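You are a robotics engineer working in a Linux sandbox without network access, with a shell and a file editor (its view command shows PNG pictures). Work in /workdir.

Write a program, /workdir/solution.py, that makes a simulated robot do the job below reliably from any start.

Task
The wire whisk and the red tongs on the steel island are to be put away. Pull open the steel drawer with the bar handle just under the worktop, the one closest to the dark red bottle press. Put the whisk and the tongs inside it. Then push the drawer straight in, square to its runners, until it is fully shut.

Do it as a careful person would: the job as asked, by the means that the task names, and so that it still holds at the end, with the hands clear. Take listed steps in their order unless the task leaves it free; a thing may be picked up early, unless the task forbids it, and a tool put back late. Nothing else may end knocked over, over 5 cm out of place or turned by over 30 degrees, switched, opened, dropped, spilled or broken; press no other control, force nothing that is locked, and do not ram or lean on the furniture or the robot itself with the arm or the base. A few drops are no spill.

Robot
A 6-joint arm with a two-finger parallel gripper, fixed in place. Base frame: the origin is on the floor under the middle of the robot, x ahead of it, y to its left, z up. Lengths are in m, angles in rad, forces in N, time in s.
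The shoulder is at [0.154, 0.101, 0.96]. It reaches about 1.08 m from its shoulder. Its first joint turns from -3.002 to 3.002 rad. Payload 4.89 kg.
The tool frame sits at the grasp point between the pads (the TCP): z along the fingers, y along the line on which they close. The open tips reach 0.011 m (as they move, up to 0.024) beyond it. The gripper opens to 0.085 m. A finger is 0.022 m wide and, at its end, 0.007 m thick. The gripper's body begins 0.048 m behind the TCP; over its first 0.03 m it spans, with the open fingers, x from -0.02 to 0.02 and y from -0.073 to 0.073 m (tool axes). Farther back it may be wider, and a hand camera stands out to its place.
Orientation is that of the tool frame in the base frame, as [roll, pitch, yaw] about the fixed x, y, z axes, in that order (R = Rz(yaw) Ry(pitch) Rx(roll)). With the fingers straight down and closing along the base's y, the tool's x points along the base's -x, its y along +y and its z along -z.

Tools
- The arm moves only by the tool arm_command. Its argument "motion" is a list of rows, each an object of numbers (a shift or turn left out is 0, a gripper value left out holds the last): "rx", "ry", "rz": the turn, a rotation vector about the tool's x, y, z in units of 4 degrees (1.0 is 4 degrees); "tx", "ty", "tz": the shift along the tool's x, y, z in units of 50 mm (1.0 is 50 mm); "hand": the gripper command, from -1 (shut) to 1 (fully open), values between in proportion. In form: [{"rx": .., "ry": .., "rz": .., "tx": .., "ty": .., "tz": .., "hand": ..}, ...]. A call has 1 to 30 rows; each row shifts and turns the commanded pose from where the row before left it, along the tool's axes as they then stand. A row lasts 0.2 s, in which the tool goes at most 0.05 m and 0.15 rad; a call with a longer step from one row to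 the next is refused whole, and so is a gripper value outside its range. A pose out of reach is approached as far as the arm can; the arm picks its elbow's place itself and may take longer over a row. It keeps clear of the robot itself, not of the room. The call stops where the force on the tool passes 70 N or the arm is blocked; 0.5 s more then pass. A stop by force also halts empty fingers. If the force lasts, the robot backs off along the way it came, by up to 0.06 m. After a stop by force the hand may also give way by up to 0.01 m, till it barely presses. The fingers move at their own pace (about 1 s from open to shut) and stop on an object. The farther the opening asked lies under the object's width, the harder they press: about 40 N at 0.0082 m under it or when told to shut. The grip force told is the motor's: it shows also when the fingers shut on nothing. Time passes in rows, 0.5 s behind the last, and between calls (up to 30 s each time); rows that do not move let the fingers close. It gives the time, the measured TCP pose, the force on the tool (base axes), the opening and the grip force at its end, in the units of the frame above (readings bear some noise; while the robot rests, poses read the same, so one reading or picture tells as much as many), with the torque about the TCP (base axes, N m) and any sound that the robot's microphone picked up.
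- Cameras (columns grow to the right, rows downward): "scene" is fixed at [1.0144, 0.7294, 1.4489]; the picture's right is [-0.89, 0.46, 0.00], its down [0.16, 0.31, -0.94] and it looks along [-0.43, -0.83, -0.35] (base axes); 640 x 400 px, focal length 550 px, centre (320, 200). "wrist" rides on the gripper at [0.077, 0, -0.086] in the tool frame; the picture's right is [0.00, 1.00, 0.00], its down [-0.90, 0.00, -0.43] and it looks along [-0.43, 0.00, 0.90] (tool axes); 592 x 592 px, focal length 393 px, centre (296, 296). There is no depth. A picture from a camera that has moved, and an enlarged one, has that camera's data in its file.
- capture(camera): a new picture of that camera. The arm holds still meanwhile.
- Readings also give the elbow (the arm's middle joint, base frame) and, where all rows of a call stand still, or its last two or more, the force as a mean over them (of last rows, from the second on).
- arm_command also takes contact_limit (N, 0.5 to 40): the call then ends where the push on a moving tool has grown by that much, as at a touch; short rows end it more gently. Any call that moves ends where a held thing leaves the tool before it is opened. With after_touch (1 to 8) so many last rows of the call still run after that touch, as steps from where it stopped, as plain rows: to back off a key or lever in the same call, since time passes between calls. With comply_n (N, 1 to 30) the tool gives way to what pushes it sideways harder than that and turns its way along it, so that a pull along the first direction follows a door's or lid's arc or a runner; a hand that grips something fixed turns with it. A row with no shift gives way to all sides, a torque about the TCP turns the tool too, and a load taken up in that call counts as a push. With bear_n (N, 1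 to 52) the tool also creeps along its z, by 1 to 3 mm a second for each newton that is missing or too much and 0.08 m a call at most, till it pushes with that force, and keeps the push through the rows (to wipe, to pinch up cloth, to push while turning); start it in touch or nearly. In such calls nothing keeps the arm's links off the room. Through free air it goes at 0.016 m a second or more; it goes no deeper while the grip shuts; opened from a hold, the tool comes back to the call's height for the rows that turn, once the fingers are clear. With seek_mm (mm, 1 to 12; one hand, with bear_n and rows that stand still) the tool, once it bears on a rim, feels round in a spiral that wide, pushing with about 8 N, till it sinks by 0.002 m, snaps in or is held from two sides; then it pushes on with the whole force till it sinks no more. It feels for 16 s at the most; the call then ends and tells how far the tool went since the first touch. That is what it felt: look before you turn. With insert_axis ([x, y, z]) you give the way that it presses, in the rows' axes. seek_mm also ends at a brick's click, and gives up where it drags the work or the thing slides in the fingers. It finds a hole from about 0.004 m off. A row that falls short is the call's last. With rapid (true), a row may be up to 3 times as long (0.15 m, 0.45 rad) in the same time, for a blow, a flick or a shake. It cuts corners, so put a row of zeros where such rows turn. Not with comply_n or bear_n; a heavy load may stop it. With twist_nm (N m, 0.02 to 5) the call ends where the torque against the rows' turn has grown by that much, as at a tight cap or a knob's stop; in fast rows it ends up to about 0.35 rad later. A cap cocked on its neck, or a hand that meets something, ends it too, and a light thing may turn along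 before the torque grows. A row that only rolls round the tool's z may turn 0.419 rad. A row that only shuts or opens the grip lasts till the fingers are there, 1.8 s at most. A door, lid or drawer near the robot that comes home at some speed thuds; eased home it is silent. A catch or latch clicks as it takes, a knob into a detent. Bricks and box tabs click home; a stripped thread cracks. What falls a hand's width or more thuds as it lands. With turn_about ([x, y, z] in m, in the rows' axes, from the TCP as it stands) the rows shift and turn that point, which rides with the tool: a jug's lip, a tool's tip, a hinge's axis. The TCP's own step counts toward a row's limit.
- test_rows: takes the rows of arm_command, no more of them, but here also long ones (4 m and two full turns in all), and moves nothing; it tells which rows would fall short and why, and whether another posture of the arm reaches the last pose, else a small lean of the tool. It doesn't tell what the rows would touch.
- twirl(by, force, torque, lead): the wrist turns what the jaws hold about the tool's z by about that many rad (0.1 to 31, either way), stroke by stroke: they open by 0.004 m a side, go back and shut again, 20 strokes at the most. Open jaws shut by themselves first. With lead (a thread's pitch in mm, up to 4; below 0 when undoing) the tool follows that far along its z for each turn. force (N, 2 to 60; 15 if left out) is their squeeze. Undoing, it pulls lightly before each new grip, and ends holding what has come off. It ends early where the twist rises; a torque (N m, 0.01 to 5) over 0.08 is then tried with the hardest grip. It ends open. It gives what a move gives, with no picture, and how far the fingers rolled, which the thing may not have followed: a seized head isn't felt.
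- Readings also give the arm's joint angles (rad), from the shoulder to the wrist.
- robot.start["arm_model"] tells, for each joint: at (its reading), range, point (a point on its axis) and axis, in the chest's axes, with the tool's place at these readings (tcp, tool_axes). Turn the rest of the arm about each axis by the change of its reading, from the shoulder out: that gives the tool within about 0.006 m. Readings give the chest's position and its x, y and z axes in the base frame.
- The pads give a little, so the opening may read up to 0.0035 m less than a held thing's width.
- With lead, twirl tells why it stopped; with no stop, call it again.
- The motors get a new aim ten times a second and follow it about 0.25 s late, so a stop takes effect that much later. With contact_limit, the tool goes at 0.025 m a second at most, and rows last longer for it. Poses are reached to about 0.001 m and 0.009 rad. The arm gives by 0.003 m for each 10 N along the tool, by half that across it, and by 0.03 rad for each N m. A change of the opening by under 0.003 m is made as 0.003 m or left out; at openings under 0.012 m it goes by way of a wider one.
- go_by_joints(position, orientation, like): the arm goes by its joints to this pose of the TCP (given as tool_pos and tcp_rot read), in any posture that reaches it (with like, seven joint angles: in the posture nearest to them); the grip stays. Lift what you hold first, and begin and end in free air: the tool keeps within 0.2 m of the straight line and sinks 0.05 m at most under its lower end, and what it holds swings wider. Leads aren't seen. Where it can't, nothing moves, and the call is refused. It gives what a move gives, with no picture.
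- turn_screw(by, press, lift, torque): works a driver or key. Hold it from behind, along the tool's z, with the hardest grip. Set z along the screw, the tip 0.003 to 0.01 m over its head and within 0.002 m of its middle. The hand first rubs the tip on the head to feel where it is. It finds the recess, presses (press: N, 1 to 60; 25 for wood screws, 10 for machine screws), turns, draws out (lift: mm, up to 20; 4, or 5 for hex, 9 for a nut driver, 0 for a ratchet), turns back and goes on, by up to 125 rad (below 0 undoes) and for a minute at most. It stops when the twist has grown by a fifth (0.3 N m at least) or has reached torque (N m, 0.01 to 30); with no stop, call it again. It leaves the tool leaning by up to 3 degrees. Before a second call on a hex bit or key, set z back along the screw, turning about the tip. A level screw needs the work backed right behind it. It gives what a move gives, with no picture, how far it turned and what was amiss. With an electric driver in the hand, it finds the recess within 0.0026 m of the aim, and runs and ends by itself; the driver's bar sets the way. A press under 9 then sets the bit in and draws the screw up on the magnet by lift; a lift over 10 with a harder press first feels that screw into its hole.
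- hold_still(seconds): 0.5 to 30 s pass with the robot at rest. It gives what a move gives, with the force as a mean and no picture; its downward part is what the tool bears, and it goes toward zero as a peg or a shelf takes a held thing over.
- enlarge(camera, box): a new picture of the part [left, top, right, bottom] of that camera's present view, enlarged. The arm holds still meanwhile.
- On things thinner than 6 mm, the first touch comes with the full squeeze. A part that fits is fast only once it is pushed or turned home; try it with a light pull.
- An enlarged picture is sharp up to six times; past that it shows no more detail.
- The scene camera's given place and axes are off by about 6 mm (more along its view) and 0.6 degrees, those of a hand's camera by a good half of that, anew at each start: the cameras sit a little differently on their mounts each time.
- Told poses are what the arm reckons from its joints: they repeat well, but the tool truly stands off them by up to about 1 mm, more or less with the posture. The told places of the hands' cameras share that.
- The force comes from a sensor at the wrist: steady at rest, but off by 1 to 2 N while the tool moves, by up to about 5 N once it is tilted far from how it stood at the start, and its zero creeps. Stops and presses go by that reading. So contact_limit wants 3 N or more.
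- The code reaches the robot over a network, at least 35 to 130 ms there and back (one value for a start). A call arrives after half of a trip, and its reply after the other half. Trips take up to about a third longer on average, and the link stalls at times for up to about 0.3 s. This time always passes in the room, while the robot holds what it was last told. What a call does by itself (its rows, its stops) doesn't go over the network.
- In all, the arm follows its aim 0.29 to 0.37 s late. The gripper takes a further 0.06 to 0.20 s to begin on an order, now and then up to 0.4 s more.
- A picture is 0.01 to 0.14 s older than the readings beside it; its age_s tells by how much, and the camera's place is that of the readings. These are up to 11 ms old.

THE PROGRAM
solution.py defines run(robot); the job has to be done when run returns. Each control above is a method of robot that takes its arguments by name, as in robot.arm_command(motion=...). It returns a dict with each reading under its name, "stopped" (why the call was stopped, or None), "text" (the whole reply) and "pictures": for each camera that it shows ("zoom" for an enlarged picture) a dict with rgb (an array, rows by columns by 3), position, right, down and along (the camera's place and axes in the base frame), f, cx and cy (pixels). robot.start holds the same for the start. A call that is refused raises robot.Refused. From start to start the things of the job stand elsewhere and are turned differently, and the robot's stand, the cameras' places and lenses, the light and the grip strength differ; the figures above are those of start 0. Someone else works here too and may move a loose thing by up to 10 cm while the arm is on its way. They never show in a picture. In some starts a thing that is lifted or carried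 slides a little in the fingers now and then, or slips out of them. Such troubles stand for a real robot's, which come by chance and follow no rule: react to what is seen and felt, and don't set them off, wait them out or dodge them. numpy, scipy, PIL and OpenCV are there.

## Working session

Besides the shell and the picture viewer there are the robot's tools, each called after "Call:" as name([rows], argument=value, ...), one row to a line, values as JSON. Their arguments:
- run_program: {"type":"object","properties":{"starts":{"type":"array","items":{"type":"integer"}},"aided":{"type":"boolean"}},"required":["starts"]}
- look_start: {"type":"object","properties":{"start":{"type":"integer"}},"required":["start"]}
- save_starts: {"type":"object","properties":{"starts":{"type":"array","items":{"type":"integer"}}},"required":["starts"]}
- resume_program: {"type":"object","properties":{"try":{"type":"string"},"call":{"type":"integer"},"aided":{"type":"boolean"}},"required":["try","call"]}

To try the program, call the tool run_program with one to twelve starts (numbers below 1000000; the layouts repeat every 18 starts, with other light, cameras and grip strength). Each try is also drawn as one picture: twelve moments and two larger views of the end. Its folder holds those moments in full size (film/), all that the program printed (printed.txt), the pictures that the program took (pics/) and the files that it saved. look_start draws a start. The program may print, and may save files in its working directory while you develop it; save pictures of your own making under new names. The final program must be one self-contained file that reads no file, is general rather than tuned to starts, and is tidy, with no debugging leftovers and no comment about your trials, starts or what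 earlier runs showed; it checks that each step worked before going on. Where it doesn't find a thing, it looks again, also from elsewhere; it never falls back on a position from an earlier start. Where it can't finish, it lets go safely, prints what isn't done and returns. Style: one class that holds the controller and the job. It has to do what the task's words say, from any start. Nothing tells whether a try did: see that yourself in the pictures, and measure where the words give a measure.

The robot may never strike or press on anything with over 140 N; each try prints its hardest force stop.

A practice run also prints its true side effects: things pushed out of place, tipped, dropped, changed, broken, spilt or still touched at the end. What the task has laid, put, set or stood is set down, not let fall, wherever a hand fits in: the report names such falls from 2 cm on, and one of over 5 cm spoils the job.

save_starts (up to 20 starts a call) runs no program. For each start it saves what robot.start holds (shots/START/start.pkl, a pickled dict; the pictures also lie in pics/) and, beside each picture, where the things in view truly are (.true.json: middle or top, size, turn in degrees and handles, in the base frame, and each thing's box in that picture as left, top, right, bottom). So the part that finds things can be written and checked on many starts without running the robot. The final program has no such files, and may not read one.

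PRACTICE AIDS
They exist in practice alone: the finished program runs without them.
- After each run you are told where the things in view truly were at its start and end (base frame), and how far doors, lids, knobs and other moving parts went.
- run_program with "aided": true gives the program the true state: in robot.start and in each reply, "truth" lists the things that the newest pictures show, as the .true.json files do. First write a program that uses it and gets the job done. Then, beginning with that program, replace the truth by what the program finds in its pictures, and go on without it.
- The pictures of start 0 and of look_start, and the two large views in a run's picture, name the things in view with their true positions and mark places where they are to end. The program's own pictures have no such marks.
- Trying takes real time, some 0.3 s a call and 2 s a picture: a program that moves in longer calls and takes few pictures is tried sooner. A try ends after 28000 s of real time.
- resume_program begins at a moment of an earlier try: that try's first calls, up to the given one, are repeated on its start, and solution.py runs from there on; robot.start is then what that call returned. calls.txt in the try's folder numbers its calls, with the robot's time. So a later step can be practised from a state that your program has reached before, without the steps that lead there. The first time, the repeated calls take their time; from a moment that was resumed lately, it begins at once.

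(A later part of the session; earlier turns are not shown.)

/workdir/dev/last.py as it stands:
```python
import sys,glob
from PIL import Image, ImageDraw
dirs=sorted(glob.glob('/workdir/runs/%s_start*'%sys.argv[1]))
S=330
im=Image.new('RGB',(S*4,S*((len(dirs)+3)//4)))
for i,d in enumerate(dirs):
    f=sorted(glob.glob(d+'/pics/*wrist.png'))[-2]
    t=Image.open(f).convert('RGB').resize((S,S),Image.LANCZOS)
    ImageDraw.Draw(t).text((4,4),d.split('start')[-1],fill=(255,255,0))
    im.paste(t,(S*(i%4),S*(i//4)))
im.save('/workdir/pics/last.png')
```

View /workdir/pics/last.png

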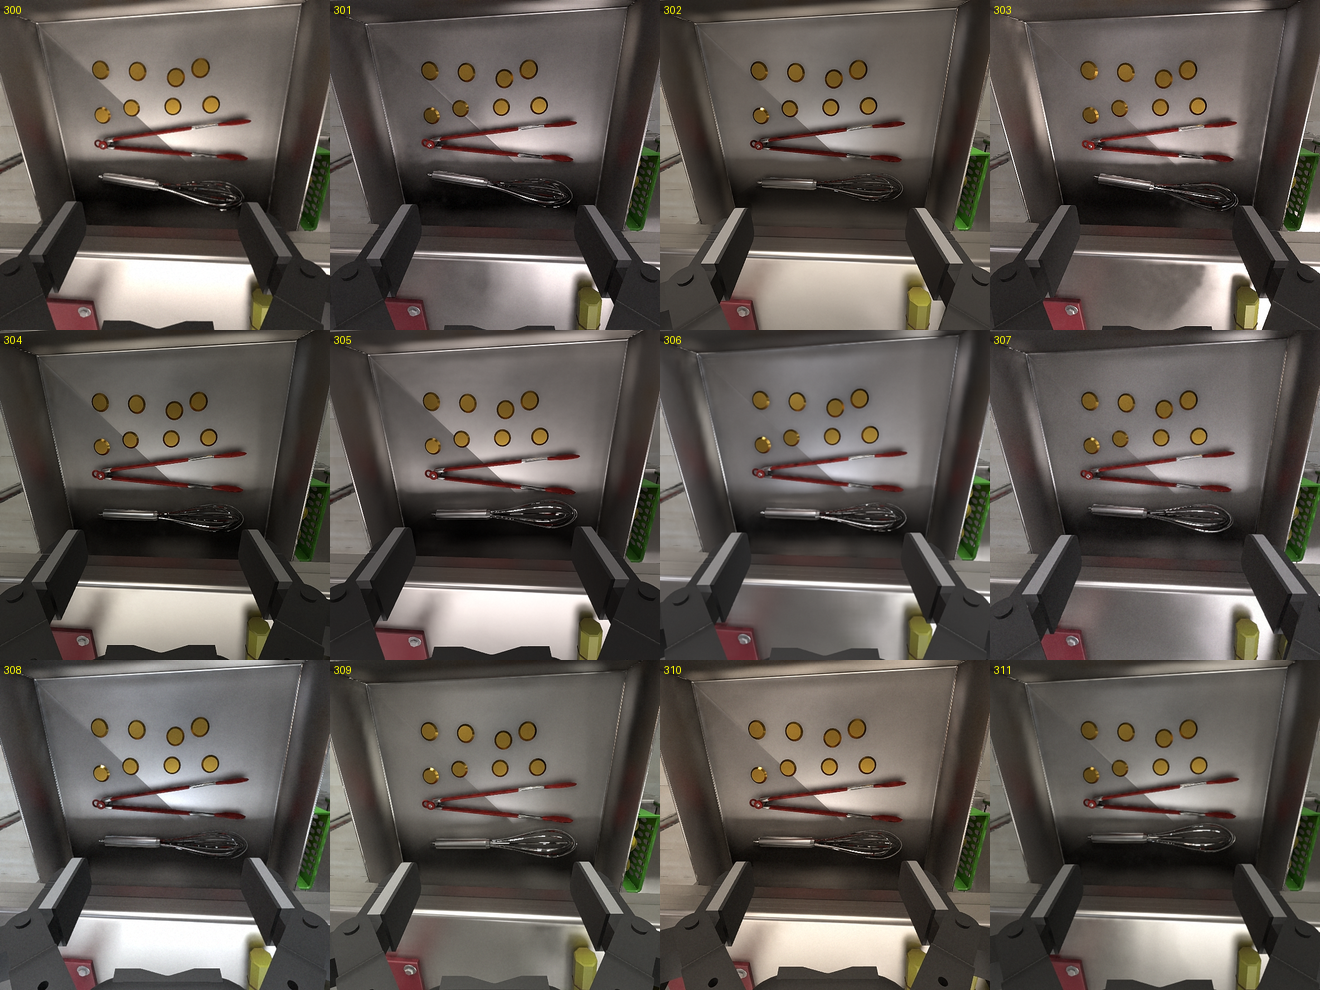

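Call:
run_program(starts=[312,313,314,315,316,317,318,319,320,321,322,323])

```text
start 312: the program ran to its end; ended at 201 s after 90 calls; force stops 0; side effects: none; picture: runs/035_start312/film.png
truly, at the start (base frame, m): crown cap drawer middle [0.55, -0.598, 0.736], slid to 0.0 (shut 0.0, open 0.32); whisk middle [0.605, -0.576, 0.927], turned -90.0 degrees; tongs middle [0.496, -0.625, 0.915], turned 90.0 degrees; glass juice bottle middle [0.22, -0.63, 1.01], turned -180.0 degrees; capper lever middle [0.4, -0.695, 1.298], turned to 100.0 degrees (shut 100.0, open -4.0); crown cap middle [0.22, -0.52, 0.902], turned 90.0 degrees; glass juice bottle middle [0.12, -0.63, 1.01], turned -180.0 degrees; crown cap middle [0.15, -0.52, 0.902], turned 90.0 degrees; sugar cane length middle [0.685, -0.609, 0.912], turned -176.0 degrees; coffee spoon middle [0.581, -0.81, 0.903], turned -165.0 degrees
truly, at the end (base frame, m): crown cap drawer middle [0.55, -0.598, 0.736], slid to 0.0 (shut 0.0, open 0.32); tongs middle [0.561, -0.659, 0.714], turned 1.0 degrees
truly, parts that move: crown cap drawer slides from 0 (shut) to 320 (open) mm: 0 at the start, 0 to 320 on the way, 0 at the end; capper lever turns from 100 (shut) to -4 (open) degrees: 100 at the start, 100 to 100 on the way, 100 at the end
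Trouble: a close look does not show the whisk in the same place.
Done: the whisk and the tongs are in the drawer, and it is shut.

start 313: the program ran to its end; ended at 186 s after 80 calls; force stops 0; side effects: none; picture: runs/035_start313/film.png
truly, at the start (base frame, m): crown cap drawer middle [0.741, -0.105, 0.736], slid to 0.0 (shut 0.0, open 0.32); whisk middle [0.778, -0.071, 0.927], turned 135.0 degrees; tongs middle [0.582, -0.155, 0.917], turned -139.0 degrees
truly, at the end (base frame, m): crown cap drawer middle [0.741, -0.105, 0.736], slid to 0.0 (shut 0.0, open 0.32); tongs middle [0.8, -0.179, 0.714], turned -129.0 degrees
truly, parts that move: crown cap drawer slides from 0 (shut) to 320 (open) mm: 0 at the start, 0 to 320 on the way, 0 at the end; capper lever turns from 100 (shut) to -4 (open) degrees: 100 at the start, 100 to 100 on the way, 100 at the end
Done: the whisk and the tongs are in the drawer, and it is shut.

start 314: the program ran to its end; ended at 184 s after 80 calls; force stops 0; side effects: none; picture: runs/035_start314/film.png
truly, at the start (base frame, m): crown cap drawer middle [0.741, -0.105, 0.736], slid to 0.0 (shut 0.0, open 0.32); whisk middle [0.762, -0.069, 0.927], turned 137.0 degrees; tongs middle [0.722, -0.162, 0.915], turned 135.0 degrees; capper lever middle [0.704, -0.28, 1.298], turned to 100.0 degrees (shut 100.0, open -4.0); glass juice bottle middle [0.53, -0.361, 1.01], turned -135.0 degrees; crown cap middle [0.453, -0.283, 0.902], turned 135.0 degrees; glass juice bottle middle [0.46, -0.431, 1.01], turned -135.0 degrees; crown cap middle [0.403, -0.332, 0.902], turned 135.0 degrees; sugar cane length middle [0.845, -0.017, 0.912], turned -131.0 degrees
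truly, at the end (base frame, m): crown cap drawer middle [0.741, -0.105, 0.736], slid to -0.0 (shut 0.0, open 0.32); tongs middle [0.797, -0.144, 0.714], turned 46.0 degrees
truly, parts that move: crown cap drawer slides from 0 (shut) to 320 (open) mm: 0 at the start, 0 to 320 on the way, -0 at the end; capper lever turns from 100 (shut) to -4 (open) degrees: 100 at the start, 100 to 100 on the way, 100 at the end
Done: the whisk and the tongs are in the drawer, and it is shut.

start 315: the program ran to its end; ended at 200 s after 81 calls; force stops 0; side effects: none; picture: runs/035_start315/film.png
truly, at the start (base frame, m): crown cap drawer middle [0.777, 0.001, 0.736], slid to 0.0 (shut 0.0, open 0.32); whisk middle [0.813, 0.035, 0.927], turned 135.0 degrees; tongs middle [0.742, -0.182, 0.917], turned 45.0 degrees; crown cap middle [0.488, -0.177, 0.902], turned 135.0 degrees; sugar cane length middle [0.88, 0.089, 0.912], turned -131.0 degrees; sugar cane length middle [0.916, 0.124, 0.912], turned -133.0 degrees; crown cap middle [0.438, -0.226, 0.902], turned 135.0 degrees; glass juice bottle middle [0.566, -0.255, 1.01], turned -135.0 degrees; sugar cane length middle [0.951, 0.159, 0.912], turned -135.0 degrees
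truly, at the end (base frame, m): crown cap drawer middle [0.777, 0.001, 0.736], slid to 0.0 (shut 0.0, open 0.32); whisk middle [0.898, -0.102, 0.726], turned 45.0 degrees; tongs middle [0.829, -0.039, 0.714], turned 44.0 degrees
truly, parts that move: crown cap drawer slides from 0 (shut) to 320 (open) mm: 0 at the start, 0 to 320 on the way, 0 at the end; capper lever turns from 100 (shut) to -4 (open) degrees: 100 at the start, 100 to 100 on the way, 100 at the end
Done: the whisk and the tongs are in the drawer, and it is shut.

start 316: the program ran to its end; ended at 248 s after 108 calls; force stops 0; side effects: none; picture: runs/035_start316/film.png
truly, at the start (base frame, m): crown cap drawer middle [0.741, -0.105, 0.736], slid to 0.0 (shut 0.0, open 0.32); whisk middle [0.764, -0.073, 0.927], turned 138.0 degrees; tongs middle [0.71, -0.173, 0.916], turned -36.0 degrees
truly, at the end (base frame, m): crown cap drawer middle [0.741, -0.105, 0.736], slid to 0.0 (shut 0.0, open 0.32); tongs middle [0.798, -0.149, 0.714], turned 45.0 degrees
truly, parts that move: crown cap drawer slides from 0 (shut) to 320 (open) mm: 0 at the start, 0 to 320 on the way, 0 at the end; capper lever turns from 100 (shut) to -4 (open) degrees: 100 at the start, 100 to 100 on the way, 100 at the end
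Trouble: the whisk slipped from the fingers.
Trouble: the whisk slipped from the fingers.
Done: the whisk and the tongs are in the drawer, and it is shut.

start 317: the program ran to its end; ended at 209 s after 94 calls; force stops 0; side effects: none; picture: runs/035_start317/film.png
truly, at the start (base frame, m): crown cap drawer middle [0.649, 0.55, 0.736], slid to 0.0 (shut 0.0, open 0.32); whisk middle [0.65, 0.6, 0.927], turned 180.0 degrees; tongs middle [0.603, 0.527, 0.912], turned 4.0 degrees
truly, at the end (base frame, m): crown cap drawer middle [0.649, 0.55, 0.736], slid to 0.0 (shut 0.0, open 0.32); tongs middle [0.718, 0.521, 0.714], turned -85.0 degrees
truly, parts that move: crown cap drawer slides from 0 (shut) to 320 (open) mm: 0 at the start, 0 to 320 on the way, 0 at the end; capper lever turns from 100 (shut) to -4 (open) degrees: 100 at the start, 100 to 100 on the way, 100 at the end
Trouble: the tongs slipped from the fingers.
Done: the whisk and the tongs are in the drawer, and it is shut.

start 318: the program ran to its end; ended at 185 s after 80 calls; force stops 0; side effects: none; picture: runs/035_start318/film.png
truly, at the start (base frame, m): crown cap drawer middle [0.777, -0.07, 0.736], slid to 0.0 (shut 0.0, open 0.32); whisk middle [0.813, -0.035, 0.927], turned 135.0 degrees; tongs middle [0.76, -0.091, 0.915], turned 134.0 degrees; capper lever middle [0.739, -0.244, 1.298], turned to 100.0 degrees (shut 100.0, open -4.0); glass juice bottle middle [0.566, -0.325, 1.01], turned -135.0 degrees; crown cap middle [0.488, -0.247, 0.902], turned 135.0 degrees; crown cap middle [0.438, -0.297, 0.902], turned 135.0 degrees; glass juice bottle middle [0.495, -0.396, 1.01], turned -135.0 degrees; sugar cane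 length middle [0.88, 0.018, 0.912], turned -131.0 degrees
truly, at the end (base frame, m): crown cap drawer middle [0.777, -0.07, 0.736], slid to -0.0 (shut 0.0, open 0.32); tongs middle [0.833, -0.11, 0.714], turned 45.0 degrees
truly, parts that move: crown cap drawer slides from 0 (shut) to 320 (open) mm: 0 at the start, 0 to 320 on the way, -0 at the end; capper lever turns from 100 (shut) to -4 (open) degrees: 100 at the start, 100 to 100 on the way, 100 at the end
Done: the whisk and the tongs are in the drawer, and it is shut.

start 319: the program ran to its end; ended at 202 s after 92 calls; force stops 0; side effects: none; picture: runs/035_start319/film.png
truly, at the start (base frame, m): crown cap drawer middle [0.812, -0.105, 0.736], slid to 0.0 (shut 0.0, open 0.32); whisk middle [0.849, -0.071, 0.927], turned 135.0 degrees; tongs middle [0.759, -0.101, 0.915], turned 138.0 degrees; sugar cane length middle [0.915, -0.017, 0.912], turned -131.0 degrees; capper lever middle [0.775, -0.28, 1.298], turned to 100.0 degrees (shut 100.0, open -4.0); crown cap middle [0.523, -0.283, 0.902], turned 135.0 degrees; sugar cane length middle [0.951, 0.018, 0.912], turned -133.0 degrees; glass juice bottle middle [0.601, -0.361, 1.01], turned -135.0 degrees
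truly, at the end (base frame, m): crown cap drawer middle [0.812, -0.105, 0.736], slid to 0.0 (shut 0.0, open 0.32); tongs middle [0.876, -0.179, 0.714], turned -128.0 degrees
truly, parts that move: crown cap drawer slides from 0 (shut) to 320 (open) mm: 0 at the start, 0 to 320 on the way, 0 at the end; capper lever turns from 100 (shut) to -4 (open) degrees: 100 at the start, 100 to 100 on the way, 100 at the end
Trouble: a close look does not show the tongs in the same place.
Done: the whisk and the tongs are in the drawer, and it is shut.

start 320: the program ran to its end; ended at 189 s after 80 calls; force stops 0; side effects: none; picture: runs/035_start320/film.png
truly, at the start (base frame, m): crown cap drawer middle [0.741, -0.105, 0.736], slid to 0.0 (shut 0.0, open 0.32); whisk middle [0.778, -0.071, 0.927], turned 135.0 degrees; tongs middle [0.705, -0.128, 0.915], turned -34.0 degrees
truly, at the end (base frame, m): crown cap drawer middle [0.741, -0.105, 0.736], slid to 0.0 (shut 0.0, open 0.32); tongs middle [0.797, -0.148, 0.714], turned 46.0 degrees
truly, parts that move: crown cap drawer slides from 0 (shut) to 320 (open) mm: 0 at the start, 0 to 320 on the way, 0 at the end; capper lever turns from 100 (shut) to -4 (open) degrees: 100 at the start, 100 to 100 on the way, 100 at the end
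Done: the whisk and the tongs are in the drawer, and it is shut.

start 321: the program ran to its end; ended at 182 s after 80 calls; force stops 0; side effects: none; picture: runs/035_start321/film.png
truly, at the start (base frame, m): crown cap drawer middle [0.598, 0.5, 0.736], slid to 0.0 (shut 0.0, open 0.32); whisk middle [0.609, 0.519, 0.927], turned -2.0 degrees; tongs middle [0.625, 0.445, 0.915], turned 180.0 degrees; glass juice bottle middle [0.63, 0.07, 1.01], turned -90.0 degrees; glass juice bottle middle [0.63, 0.17, 1.01], turned -90.0 degrees; crown cap middle [0.52, 0.1, 0.902], turned -180.0 degrees; crown cap middle [0.52, 0.17, 0.902], turned -180.0 degrees; capper lever middle [0.695, 0.35, 1.298], turned to 100.0 degrees (shut 100.0, open -4.0)
truly, at the end (base frame, m): crown cap drawer middle [0.598, 0.5, 0.736], slid to 0.0 (shut 0.0, open 0.32); whisk middle [0.753, 0.494, 0.725], turned -86.0 degrees; tongs middle [0.664, 0.507, 0.714], turned 90.0 degrees
truly, parts that move: crown cap drawer slides from 0 (shut) to 320 (open) mm: 0 at the start, 0 to 320 on the way, 0 at the end; capper lever turns from 100 (shut) to -4 (open) degrees: 100 at the start, 100 to 100 on the way, 100 at the end
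Done: the whisk and the tongs are in the drawer, and it is shut.

start 322: the program ran to its end; ended at 210 s after 94 calls; force stops 0; side effects: none; picture: runs/035_start322/film.png
truly, at the start (base frame, m): crown cap drawer middle [0.777, -0.07, 0.736], slid to 0.0 (shut 0.0, open 0.32); whisk middle [0.823, -0.024, 0.927], turned 137.0 degrees; tongs middle [0.757, -0.127, 0.915], turned 135.0 degrees; glass juice bottle middle [0.566, -0.325, 1.01], turned -135.0 degrees; capper lever middle [0.739, -0.244, 1.298], turned to 100.0 degrees (shut 100.0, open -4.0); glass juice bottle middle [0.495, -0.396, 1.01], turned -135.0 degrees; crown cap middle [0.488, -0.247, 0.902], turned 135.0 degrees; crown cap middle [0.438, -0.297, 0.902], turned 135.0 degrees
truly, at the end (base frame, m): crown cap drawer middle [0.777, -0.07, 0.736], slid to -0.0 (shut 0.0, open 0.32); tongs middle [0.834, -0.113, 0.714], turned 45.0 degrees
truly, parts that move: crown cap drawer slides from 0 (shut) to 320 (open) mm: 0 at the start, 0 to 320 on the way, -0 at the end; capper lever turns from 100 (shut) to -4 (open) degrees: 100 at the start, 100 to 100 on the way, 100 at the end
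Trouble: the whisk slipped from the fingers.
Done: the whisk and the tongs are in the drawer, and it is shut.

start 323: the program ran to its end; ended at 183 s after 80 calls; force stops 0; side effects: none; picture: runs/035_start323/film.png
truly, at the start (base frame, m): crown cap drawer middle [0.812, -0.105, 0.736], slid to 0.0 (shut 0.0, open 0.32); whisk middle [0.832, -0.083, 0.927], turned 133.0 degrees; tongs middle [0.792, -0.162, 0.915], turned 135.0 degrees; glass juice bottle middle [0.601, -0.361, 1.01], turned -135.0 degrees; capper lever middle [0.775, -0.28, 1.298], turned to 100.0 degrees (shut 100.0, open -4.0); crown cap middle [0.523, -0.283, 0.902], turned 135.0 degrees; crown cap middle [0.474, -0.332, 0.902], turned 135.0 degrees; glass juice bottle middle [0.53, -0.431, 1.01], turned -135.0 degrees
truly, at the end (base frame, m): crown cap drawer middle [0.812, -0.105, 0.736], slid to -0.0 (shut 0.0, open 0.32); tongs middle [0.868, -0.139, 0.714], turned 46.0 degrees
truly, parts that move: crown cap drawer slides from 0 (shut) to 320 (open) mm: 0 at the start, 0 to 320 on the way, -0 at the end; capper lever turns from 100 (shut) to -4 (open) degrees: 100 at the start, 100 to 100 on the way, 100 at the end
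Done: the whisk and the tongs are in the drawer, and it is shut.
```

```bash
cd /workdir && python3 dev/last.py 035; for s in 316 317 322; do echo == $s; cat runs/035_start$s/printed.txt; done; grep -c . runs/035_start316/calls.txt; sed -n 25,60p runs/035_start316/calls.txt | cut -c1-200
```

```text
== 316
Trouble: the whisk slipped from the fingers.
Trouble: the whisk slipped from the fingers.
Done: the whisk and the tongs are in the drawer, and it is shut.
== 317
Trouble: the tongs slipped from the fingers.
Done: the whisk and the tongs are in the drawer, and it is shut.
== 322
Trouble: the whisk slipped from the fingers.
Done: the whisk and the tongs are in the drawer, and it is shut.
108
25 55.4 s arm_command
26 55.5 s capture
27 62.6 s arm_command
28 68.1 s arm_command
29 69.0 s arm_command
30 69.0 s capture
31 73.3 s arm_command
32 73.3 s capture
33 75.1 s arm_command
34 76.5 s arm_command
35 77.6 s arm_command
36 83.2 s arm_command
37 85.3 s arm_command
38 85.4 s capture
39 87.4 s arm_command
40 87.5 s capture
41 95.6 s arm_command
42 101.1 s arm_command
43 102.0 s arm_command
44 102.1 s capture
45 106.1 s arm_command
46 106.1 s capture
47 108.0 s arm_command
48 109.6 s arm_command
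49 110.7 s arm_command
50 116.3 s arm_command
51 118.4 s arm_command
52 118.4 s capture
53 120.5 s arm_command
54 120.5 s capture
55 127.2 s arm_command
56 132.7 s arm_command
57 133.6 s arm_command
58 133.7 s capture
59 137.8 s arm_command
60 137.8 s capture
```

View /workdir/pics/last.png

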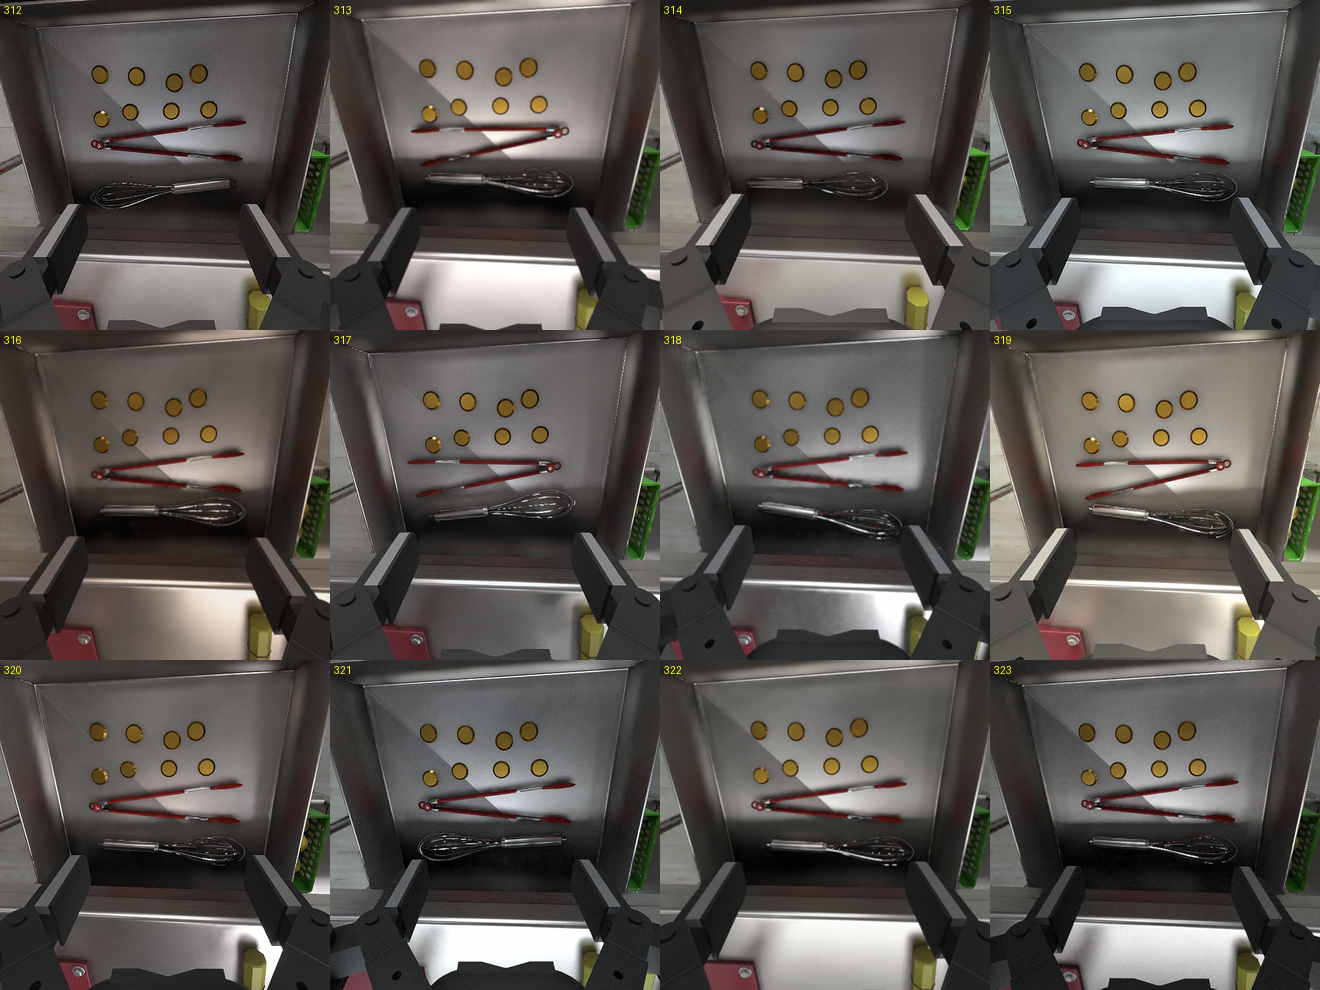

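View /workdir/runs/035_start317/film.png

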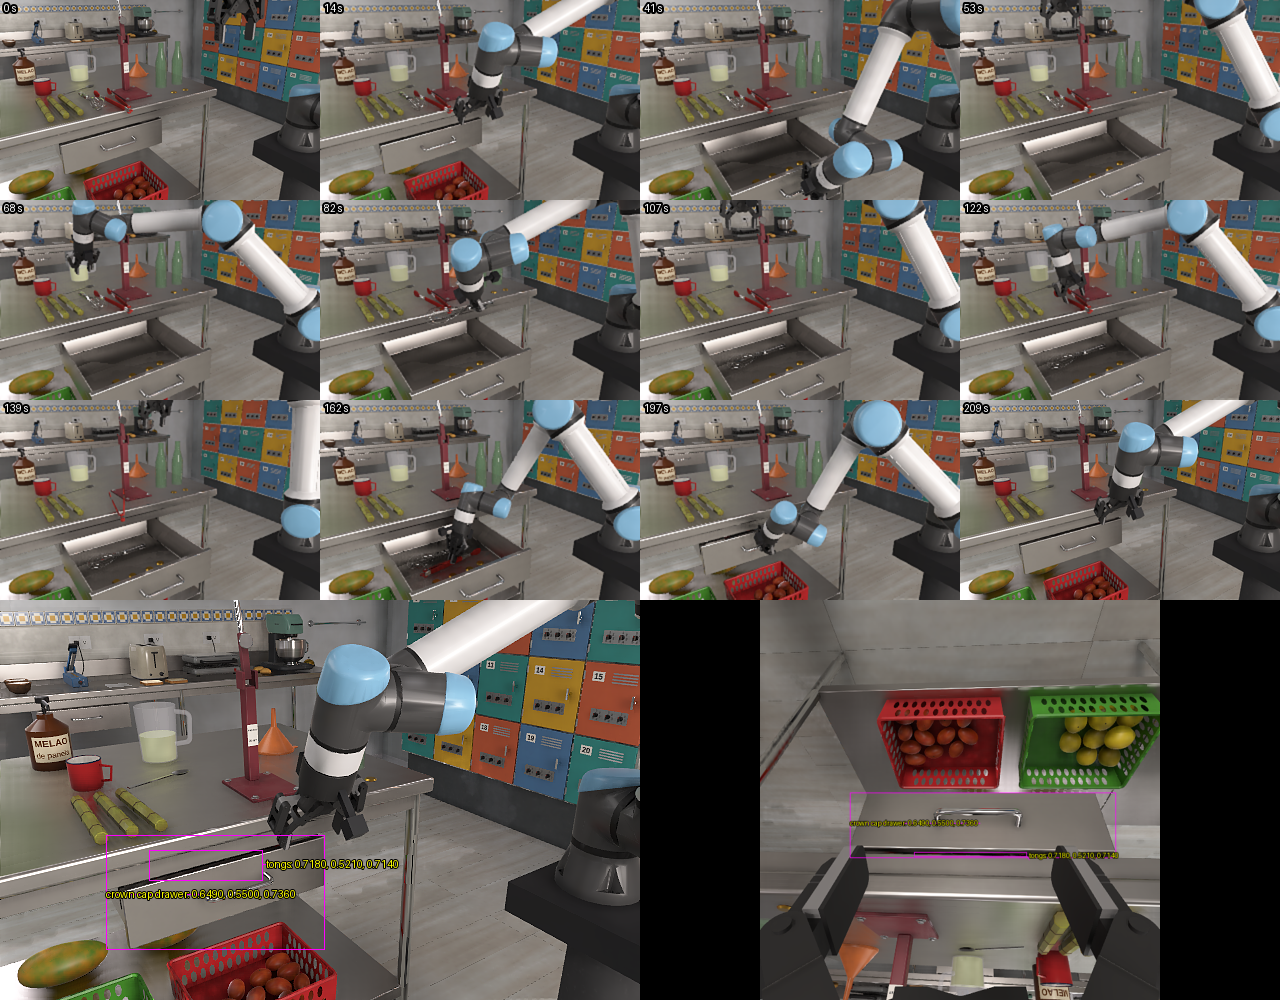

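Call:
run_program(starts=[1324,1325,1326,1327,1328,1329,1330,1331,1332,1333,1334,1335])

```text
start 1324: the program ran to its end; ended at 210 s after 90 calls; force stops 0; side effects: none; picture: runs/036_start1324/film.png
truly, at the start (base frame, m): crown cap drawer middle [0.741, -0.105, 0.736], slid to 0.0 (shut 0.0, open 0.32); whisk middle [0.764, -0.073, 0.927], turned 138.0 degrees; tongs middle [0.71, -0.173, 0.916], turned -36.0 degrees
truly, at the end (base frame, m): crown cap drawer middle [0.741, -0.105, 0.736], slid to 0.0 (shut 0.0, open 0.32); tongs middle [0.792, -0.148, 0.714], turned 45.0 degrees
truly, parts that move: crown cap drawer slides from 0 (shut) to 320 (open) mm: 0 at the start, 0 to 320 on the way, 0 at the end; capper lever turns from 100 (shut) to -4 (open) degrees: 100 at the start, 100 to 100 on the way, 100 at the end
Trouble: a close look does not show the whisk in the same place.
Done: the whisk and the tongs are in the drawer, and it is shut.

start 1325: the program ran to its end; ended at 187 s after 80 calls; force stops 0; side effects: none; picture: runs/036_start1325/film.png
truly, at the start (base frame, m): crown cap drawer middle [0.648, 0.55, 0.736], slid to 0.0 (shut 0.0, open 0.32); whisk middle [0.65, 0.6, 0.927], turned 180.0 degrees; tongs middle [0.603, 0.527, 0.912], turned 4.0 degrees
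truly, at the end (base frame, m): crown cap drawer middle [0.648, 0.55, 0.736], slid to -0.0 (shut 0.0, open 0.32); tongs middle [0.713, 0.557, 0.714], turned 91.0 degrees
truly, parts that move: crown cap drawer slides from 0 (shut) to 320 (open) mm: 0 at the start, 0 to 320 on the way, -0 at the end; capper lever turns from 100 (shut) to -4 (open) degrees: 100 at the start, 100 to 100 on the way, 100 at the end
Done: the whisk and the tongs are in the drawer, and it is shut.

start 1326: the program ran to its end; ended at 185 s after 80 calls; force stops 0; side effects: none; picture: runs/036_start1326/film.png
truly, at the start (base frame, m): crown cap drawer middle [0.777, -0.07, 0.736], slid to 0.0 (shut 0.0, open 0.32); whisk middle [0.813, -0.035, 0.927], turned 135.0 degrees; tongs middle [0.76, -0.091, 0.915], turned 134.0 degrees
truly, at the end (base frame, m): crown cap drawer middle [0.777, -0.07, 0.736], slid to 0.0 (shut 0.0, open 0.32); tongs middle [0.834, -0.111, 0.714], turned 45.0 degrees
truly, parts that move: crown cap drawer slides from 0 (shut) to 320 (open) mm: 0 at the start, 0 to 320 on the way, 0 at the end; capper lever turns from 100 (shut) to -4 (open) degrees: 100 at the start, 100 to 100 on the way, 100 at the end
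Done: the whisk and the tongs are in the drawer, and it is shut.

start 1327: the program ran to its end; ended at 232 s after 102 calls; force stops 0; side effects: none; picture: runs/036_start1327/film.png
truly, at the start (base frame, m): crown cap drawer middle [0.812, -0.105, 0.736], slid to 0.0 (shut 0.0, open 0.32); whisk middle [0.849, -0.071, 0.927], turned 135.0 degrees; tongs middle [0.759, -0.101, 0.915], turned 138.0 degrees; glass juice bottle middle [0.601, -0.361, 1.01], turned -135.0 degrees; glass juice bottle middle [0.53, -0.431, 1.01], turned -135.0 degrees; crown cap middle [0.474, -0.332, 0.902], turned 135.0 degrees; crown cap middle [0.523, -0.283, 0.902], turned 135.0 degrees; capper lever middle [0.775, -0.28, 1.298], turned to 100.0 degrees (shut 100.0, open -4.0)
truly, at the end (base frame, m): crown cap drawer middle [0.812, -0.105, 0.736], slid to 0.0 (shut 0.0, open 0.32); tongs middle [0.867, -0.147, 0.714], turned 45.0 degrees
truly, parts that move: crown cap drawer slides from 0 (shut) to 320 (open) mm: 0 at the start, 0 to 320 on the way, 0 at the end; capper lever turns from 100 (shut) to -4 (open) degrees: 100 at the start, 100 to 100 on the way, 100 at the end
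Trouble: a close look does not show the whisk in the same place.
Trouble: a close look does not show the whisk in the same place.
Done: the whisk and the tongs are in the drawer, and it is shut.

start 1328: the program ran to its end; ended at 189 s after 80 calls; force stops 0; side effects: none; picture: runs/036_start1328/film.png
truly, at the start (base frame, m): crown cap drawer middle [0.741, -0.105, 0.736], slid to 0.0 (shut 0.0, open 0.32); whisk middle [0.778, -0.071, 0.927], turned 135.0 degrees; tongs middle [0.705, -0.128, 0.915], turned -34.0 degrees; glass juice bottle middle [0.46, -0.431, 1.01], turned -135.0 degrees; glass juice bottle middle [0.53, -0.361, 1.01], turned -135.0 degrees; crown cap middle [0.403, -0.332, 0.902], turned 135.0 degrees; crown cap middle [0.453, -0.283, 0.902], turned 135.0 degrees; capper lever middle [0.704, -0.28, 1.298], turned to 100.0 degrees (shut 100.0, open -4.0); funnel middle [0.707, -0.566, 0.962], turned -135.0 degrees
truly, at the end (base frame, m): crown cap drawer middle [0.741, -0.105, 0.736], slid to -0.0 (shut 0.0, open 0.32); whisk middle [0.86, -0.218, 0.726], turned 43.0 degrees; tongs middle [0.792, -0.15, 0.714], turned 45.0 degrees
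truly, parts that move: crown cap drawer slides from 0 (shut) to 320 (open) mm: 0 at the start, 0 to 320 on the way, -0 at the end; capper lever turns from 100 (shut) to -4 (open) degrees: 100 at the start, 100 to 100 on the way, 100 at the end
Done: the whisk and the tongs are in the drawer, and it is shut.

start 1329: the program ran to its end; ended at 183 s after 80 calls; force stops 0; side effects: none; picture: runs/036_start1329/film.png
truly, at the start (base frame, m): crown cap drawer middle [0.599, 0.5, 0.736], slid to 0.0 (shut 0.0, open 0.32); whisk middle [0.609, 0.519, 0.927], turned -2.0 degrees; tongs middle [0.625, 0.445, 0.915], turned 180.0 degrees; glass juice bottle middle [0.63, 0.17, 1.01], turned -90.0 degrees; glass juice bottle middle [0.63, 0.07, 1.01], turned -90.0 degrees; crown cap middle [0.52, 0.1, 0.902], turned 180.0 degrees; crown cap middle [0.52, 0.17, 0.902], turned 180.0 degrees; capper lever middle [0.696, 0.35, 1.298], turned to 100.0 degrees (shut 100.0, open -4.0); funnel middle [0.9, 0.15, 0.962], turned -90.0 degrees
truly, at the end (base frame, m): crown cap drawer middle [0.599, 0.5, 0.736], slid to -0.0 (shut 0.0, open 0.32); tongs middle [0.669, 0.513, 0.714], turned 90.0 degrees
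truly, parts that move: crown cap drawer slides from 0 (shut) to 320 (open) mm: 0 at the start, 0 to 320 on the way, -0 at the end; capper lever turns from 100 (shut) to -4 (open) degrees: 100 at the start, 100 to 100 on the way, 100 at the end
Done: the whisk and the tongs are in the drawer, and it is shut.

start 1330: the program ran to its end; ended at 187 s after 80 calls; force stops 0; side effects: none; picture: runs/036_start1330/film.png
truly, at the start (base frame, m): crown cap drawer middle [0.777, -0.07, 0.736], slid to 0.0 (shut 0.0, open 0.32); whisk middle [0.823, -0.024, 0.927], turned 137.0 degrees; tongs middle [0.757, -0.127, 0.915], turned 135.0 degrees; glass juice bottle middle [0.495, -0.396, 1.01], turned -135.0 degrees; glass juice bottle middle [0.566, -0.325, 1.01], turned -135.0 degrees; capper lever middle [0.739, -0.244, 1.298], turned to 100.0 degrees (shut 100.0, open -4.0); crown cap middle [0.438, -0.297, 0.902], turned 135.0 degrees; crown cap middle [0.488, -0.247, 0.902], turned 135.0 degrees
truly, at the end (base frame, m): crown cap drawer middle [0.777, -0.07, 0.736], slid to 0.0 (shut 0.0, open 0.32); tongs middle [0.833, -0.112, 0.714], turned 45.0 degrees
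truly, parts that move: crown cap drawer slides from 0 (shut) to 320 (open) mm: 0 at the start, 0 to 320 on the way, 0 at the end; capper lever turns from 100 (shut) to -4 (open) degrees: 100 at the start, 100 to 100 on the way, 100 at the end
Done: the whisk and the tongs are in the drawer, and it is shut.

start 1331: the program ran to its end; ended at 209 s after 91 calls; force stops 0; side effects: none; picture: runs/036_start1331/film.png
truly, at the start (base frame, m): crown cap drawer middle [0.812, -0.105, 0.736], slid to 0.0 (shut 0.0, open 0.32); whisk middle [0.832, -0.083, 0.927], turned 133.0 degrees; tongs middle [0.792, -0.162, 0.915], turned 135.0 degrees
truly, at the end (base frame, m): crown cap drawer middle [0.812, -0.105, 0.736], slid to -0.0 (shut 0.0, open 0.32); tongs middle [0.869, -0.146, 0.714], turned 46.0 degrees
truly, parts that move: crown cap drawer slides from 0 (shut) to 320 (open) mm: 0 at the start, 0 to 320 on the way, -0 at the end; capper lever turns from 100 (shut) to -4 (open) degrees: 100 at the start, 100 to 100 on the way, 100 at the end
Trouble: the fingers met something on their way down to the tongs.
Done: the whisk and the tongs are in the drawer, and it is shut.

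start 1332: the program ran to its end; ended at 191 s after 80 calls; force stops 0; side effects: none; picture: runs/036_start1332/film.png
truly, at the start (base frame, m): crown cap drawer middle [0.55, -0.648, 0.736], slid to 0.0 (shut 0.0, open 0.32); whisk middle [0.6, -0.65, 0.927], turned 90.0 degrees; tongs middle [0.523, -0.604, 0.912], turned -92.0 degrees; glass juice bottle middle [0.12, -0.68, 1.01], turned -180.0 degrees; glass juice bottle middle [0.22, -0.68, 1.01], turned -180.0 degrees; crown cap middle [0.15, -0.57, 0.902], turned 90.0 degrees; crown cap middle [0.22, -0.57, 0.902], turned 90.0 degrees; capper lever middle [0.4, -0.745, 1.298], turned to 100.0 degrees (shut 100.0, open -4.0)
truly, at the end (base frame, m): crown cap drawer middle [0.55, -0.648, 0.736], slid to -0.0 (shut 0.0, open 0.32); whisk middle [0.551, -0.802, 0.726], turned 0.0 degrees; tongs middle [0.556, -0.712, 0.714], turned -1.0 degrees
truly, parts that move: crown cap drawer slides from 0 (shut) to 320 (open) mm: 0 at the start, 0 to 320 on the way, -0 at the end; capper lever turns from 100 (shut) to -4 (open) degrees: 100 at the start, 100 to 100 on the way, 100 at the end
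Done: the whisk and the tongs are in the drawer, and it is shut.

start 1333: the program ran to its end; ended at 184 s after 80 calls; force stops 0; side effects: none; picture: runs/036_start1333/film.png
truly, at the start (base frame, m): crown cap drawer middle [0.777, -0.07, 0.736], slid to 0.0 (shut 0.0, open 0.32); whisk middle [0.793, -0.027, 0.927], turned -38.0 degrees; tongs middle [0.757, -0.127, 0.915], turned 135.0 degrees; glass juice bottle middle [0.495, -0.396, 1.01], turned -135.0 degrees; glass juice bottle middle [0.566, -0.325, 1.01], turned -135.0 degrees; crown cap middle [0.438, -0.297, 0.902], turned 135.0 degrees; capper lever middle [0.739, -0.244, 1.298], turned to 100.0 degrees (shut 100.0, open -4.0); crown cap middle [0.488, -0.247, 0.902], turned 135.0 degrees
truly, at the end (base frame, m): crown cap drawer middle [0.777, -0.07, 0.736], slid to 0.0 (shut 0.0, open 0.32); tongs middle [0.83, -0.107, 0.714], turned 46.0 degrees
truly, parts that move: crown cap drawer slides from 0 (shut) to 320 (open) mm: 0 at the start, 0 to 320 on the way, 0 at the end; capper lever turns from 100 (shut) to -4 (open) degrees: 100 at the start, 100 to 100 on the way, 100 at the end
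Done: the whisk and the tongs are in the drawer, and it is shut.

start 1334: the program ran to its end; ended at 213 s after 90 calls; force stops 0; side effects: none; picture: runs/036_start1334/film.png
truly, at the start (base frame, m): crown cap drawer middle [0.55, -0.648, 0.736], slid to 0.0 (shut 0.0, open 0.32); whisk middle [0.59, -0.652, 0.927], turned 81.0 degrees; tongs middle [0.496, -0.675, 0.915], turned 90.0 degrees; capper lever middle [0.4, -0.745, 1.298], turned to 100.0 degrees (shut 100.0, open -4.0)
truly, at the end (base frame, m): crown cap drawer middle [0.55, -0.648, 0.736], slid to 0.0 (shut 0.0, open 0.32); tongs middle [0.558, -0.709, 0.714], turned 0.0 degrees
truly, parts that move: crown cap drawer slides from 0 (shut) to 320 (open) mm: 0 at the start, 0 to 320 on the way, 0 at the end; capper lever turns from 100 (shut) to -4 (open) degrees: 100 at the start, 100 to 100 on the way, 100 at the end; cane syrup pump slides from 0 (shut) to 13 (open) mm: -0 at the start, -0 to -0 on the way, -0 at the end
Trouble: a close look does not show the whisk in the same place.
Done: the whisk and the tongs are in the drawer, and it is shut.

start 1335: the program ran to its end; ended at 187 s after 80 calls; force stops 0; side effects: none; picture: runs/036_start1335/film.png
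truly, at the start (base frame, m): crown cap drawer middle [0.812, -0.105, 0.736], slid to 0.0 (shut 0.0, open 0.32); whisk middle [0.825, -0.057, 0.927], turned 143.0 degrees; tongs middle [0.792, -0.162, 0.915], turned 135.0 degrees; crown cap middle [0.523, -0.283, 0.902], turned 135.0 degrees; capper lever middle [0.775, -0.28, 1.298], turned to 100.0 degrees (shut 100.0, open -4.0); glass juice bottle middle [0.601, -0.361, 1.01], turned -135.0 degrees; crown cap middle [0.474, -0.332, 0.902], turned 135.0 degrees; glass juice bottle middle [0.53, -0.431, 1.01], turned -135.0 degrees; sugar cane length middle [0.915, -0.017, 0.912], turned -131.0 degrees
truly, at the end (base frame, m): crown cap drawer middle [0.812, -0.105, 0.736], slid to 0.0 (shut 0.0, open 0.32); tongs middle [0.866, -0.141, 0.714], turned 46.0 degrees
truly, parts that move: crown cap drawer slides from 0 (shut) to 320 (open) mm: 0 at the start, 0 to 320 on the way, 0 at the end; capper lever turns from 100 (shut) to -4 (open) degrees: 100 at the start, 100 to 100 on the way, 100 at the end
Done: the whisk and the tongs are in the drawer, and it is shut.
```

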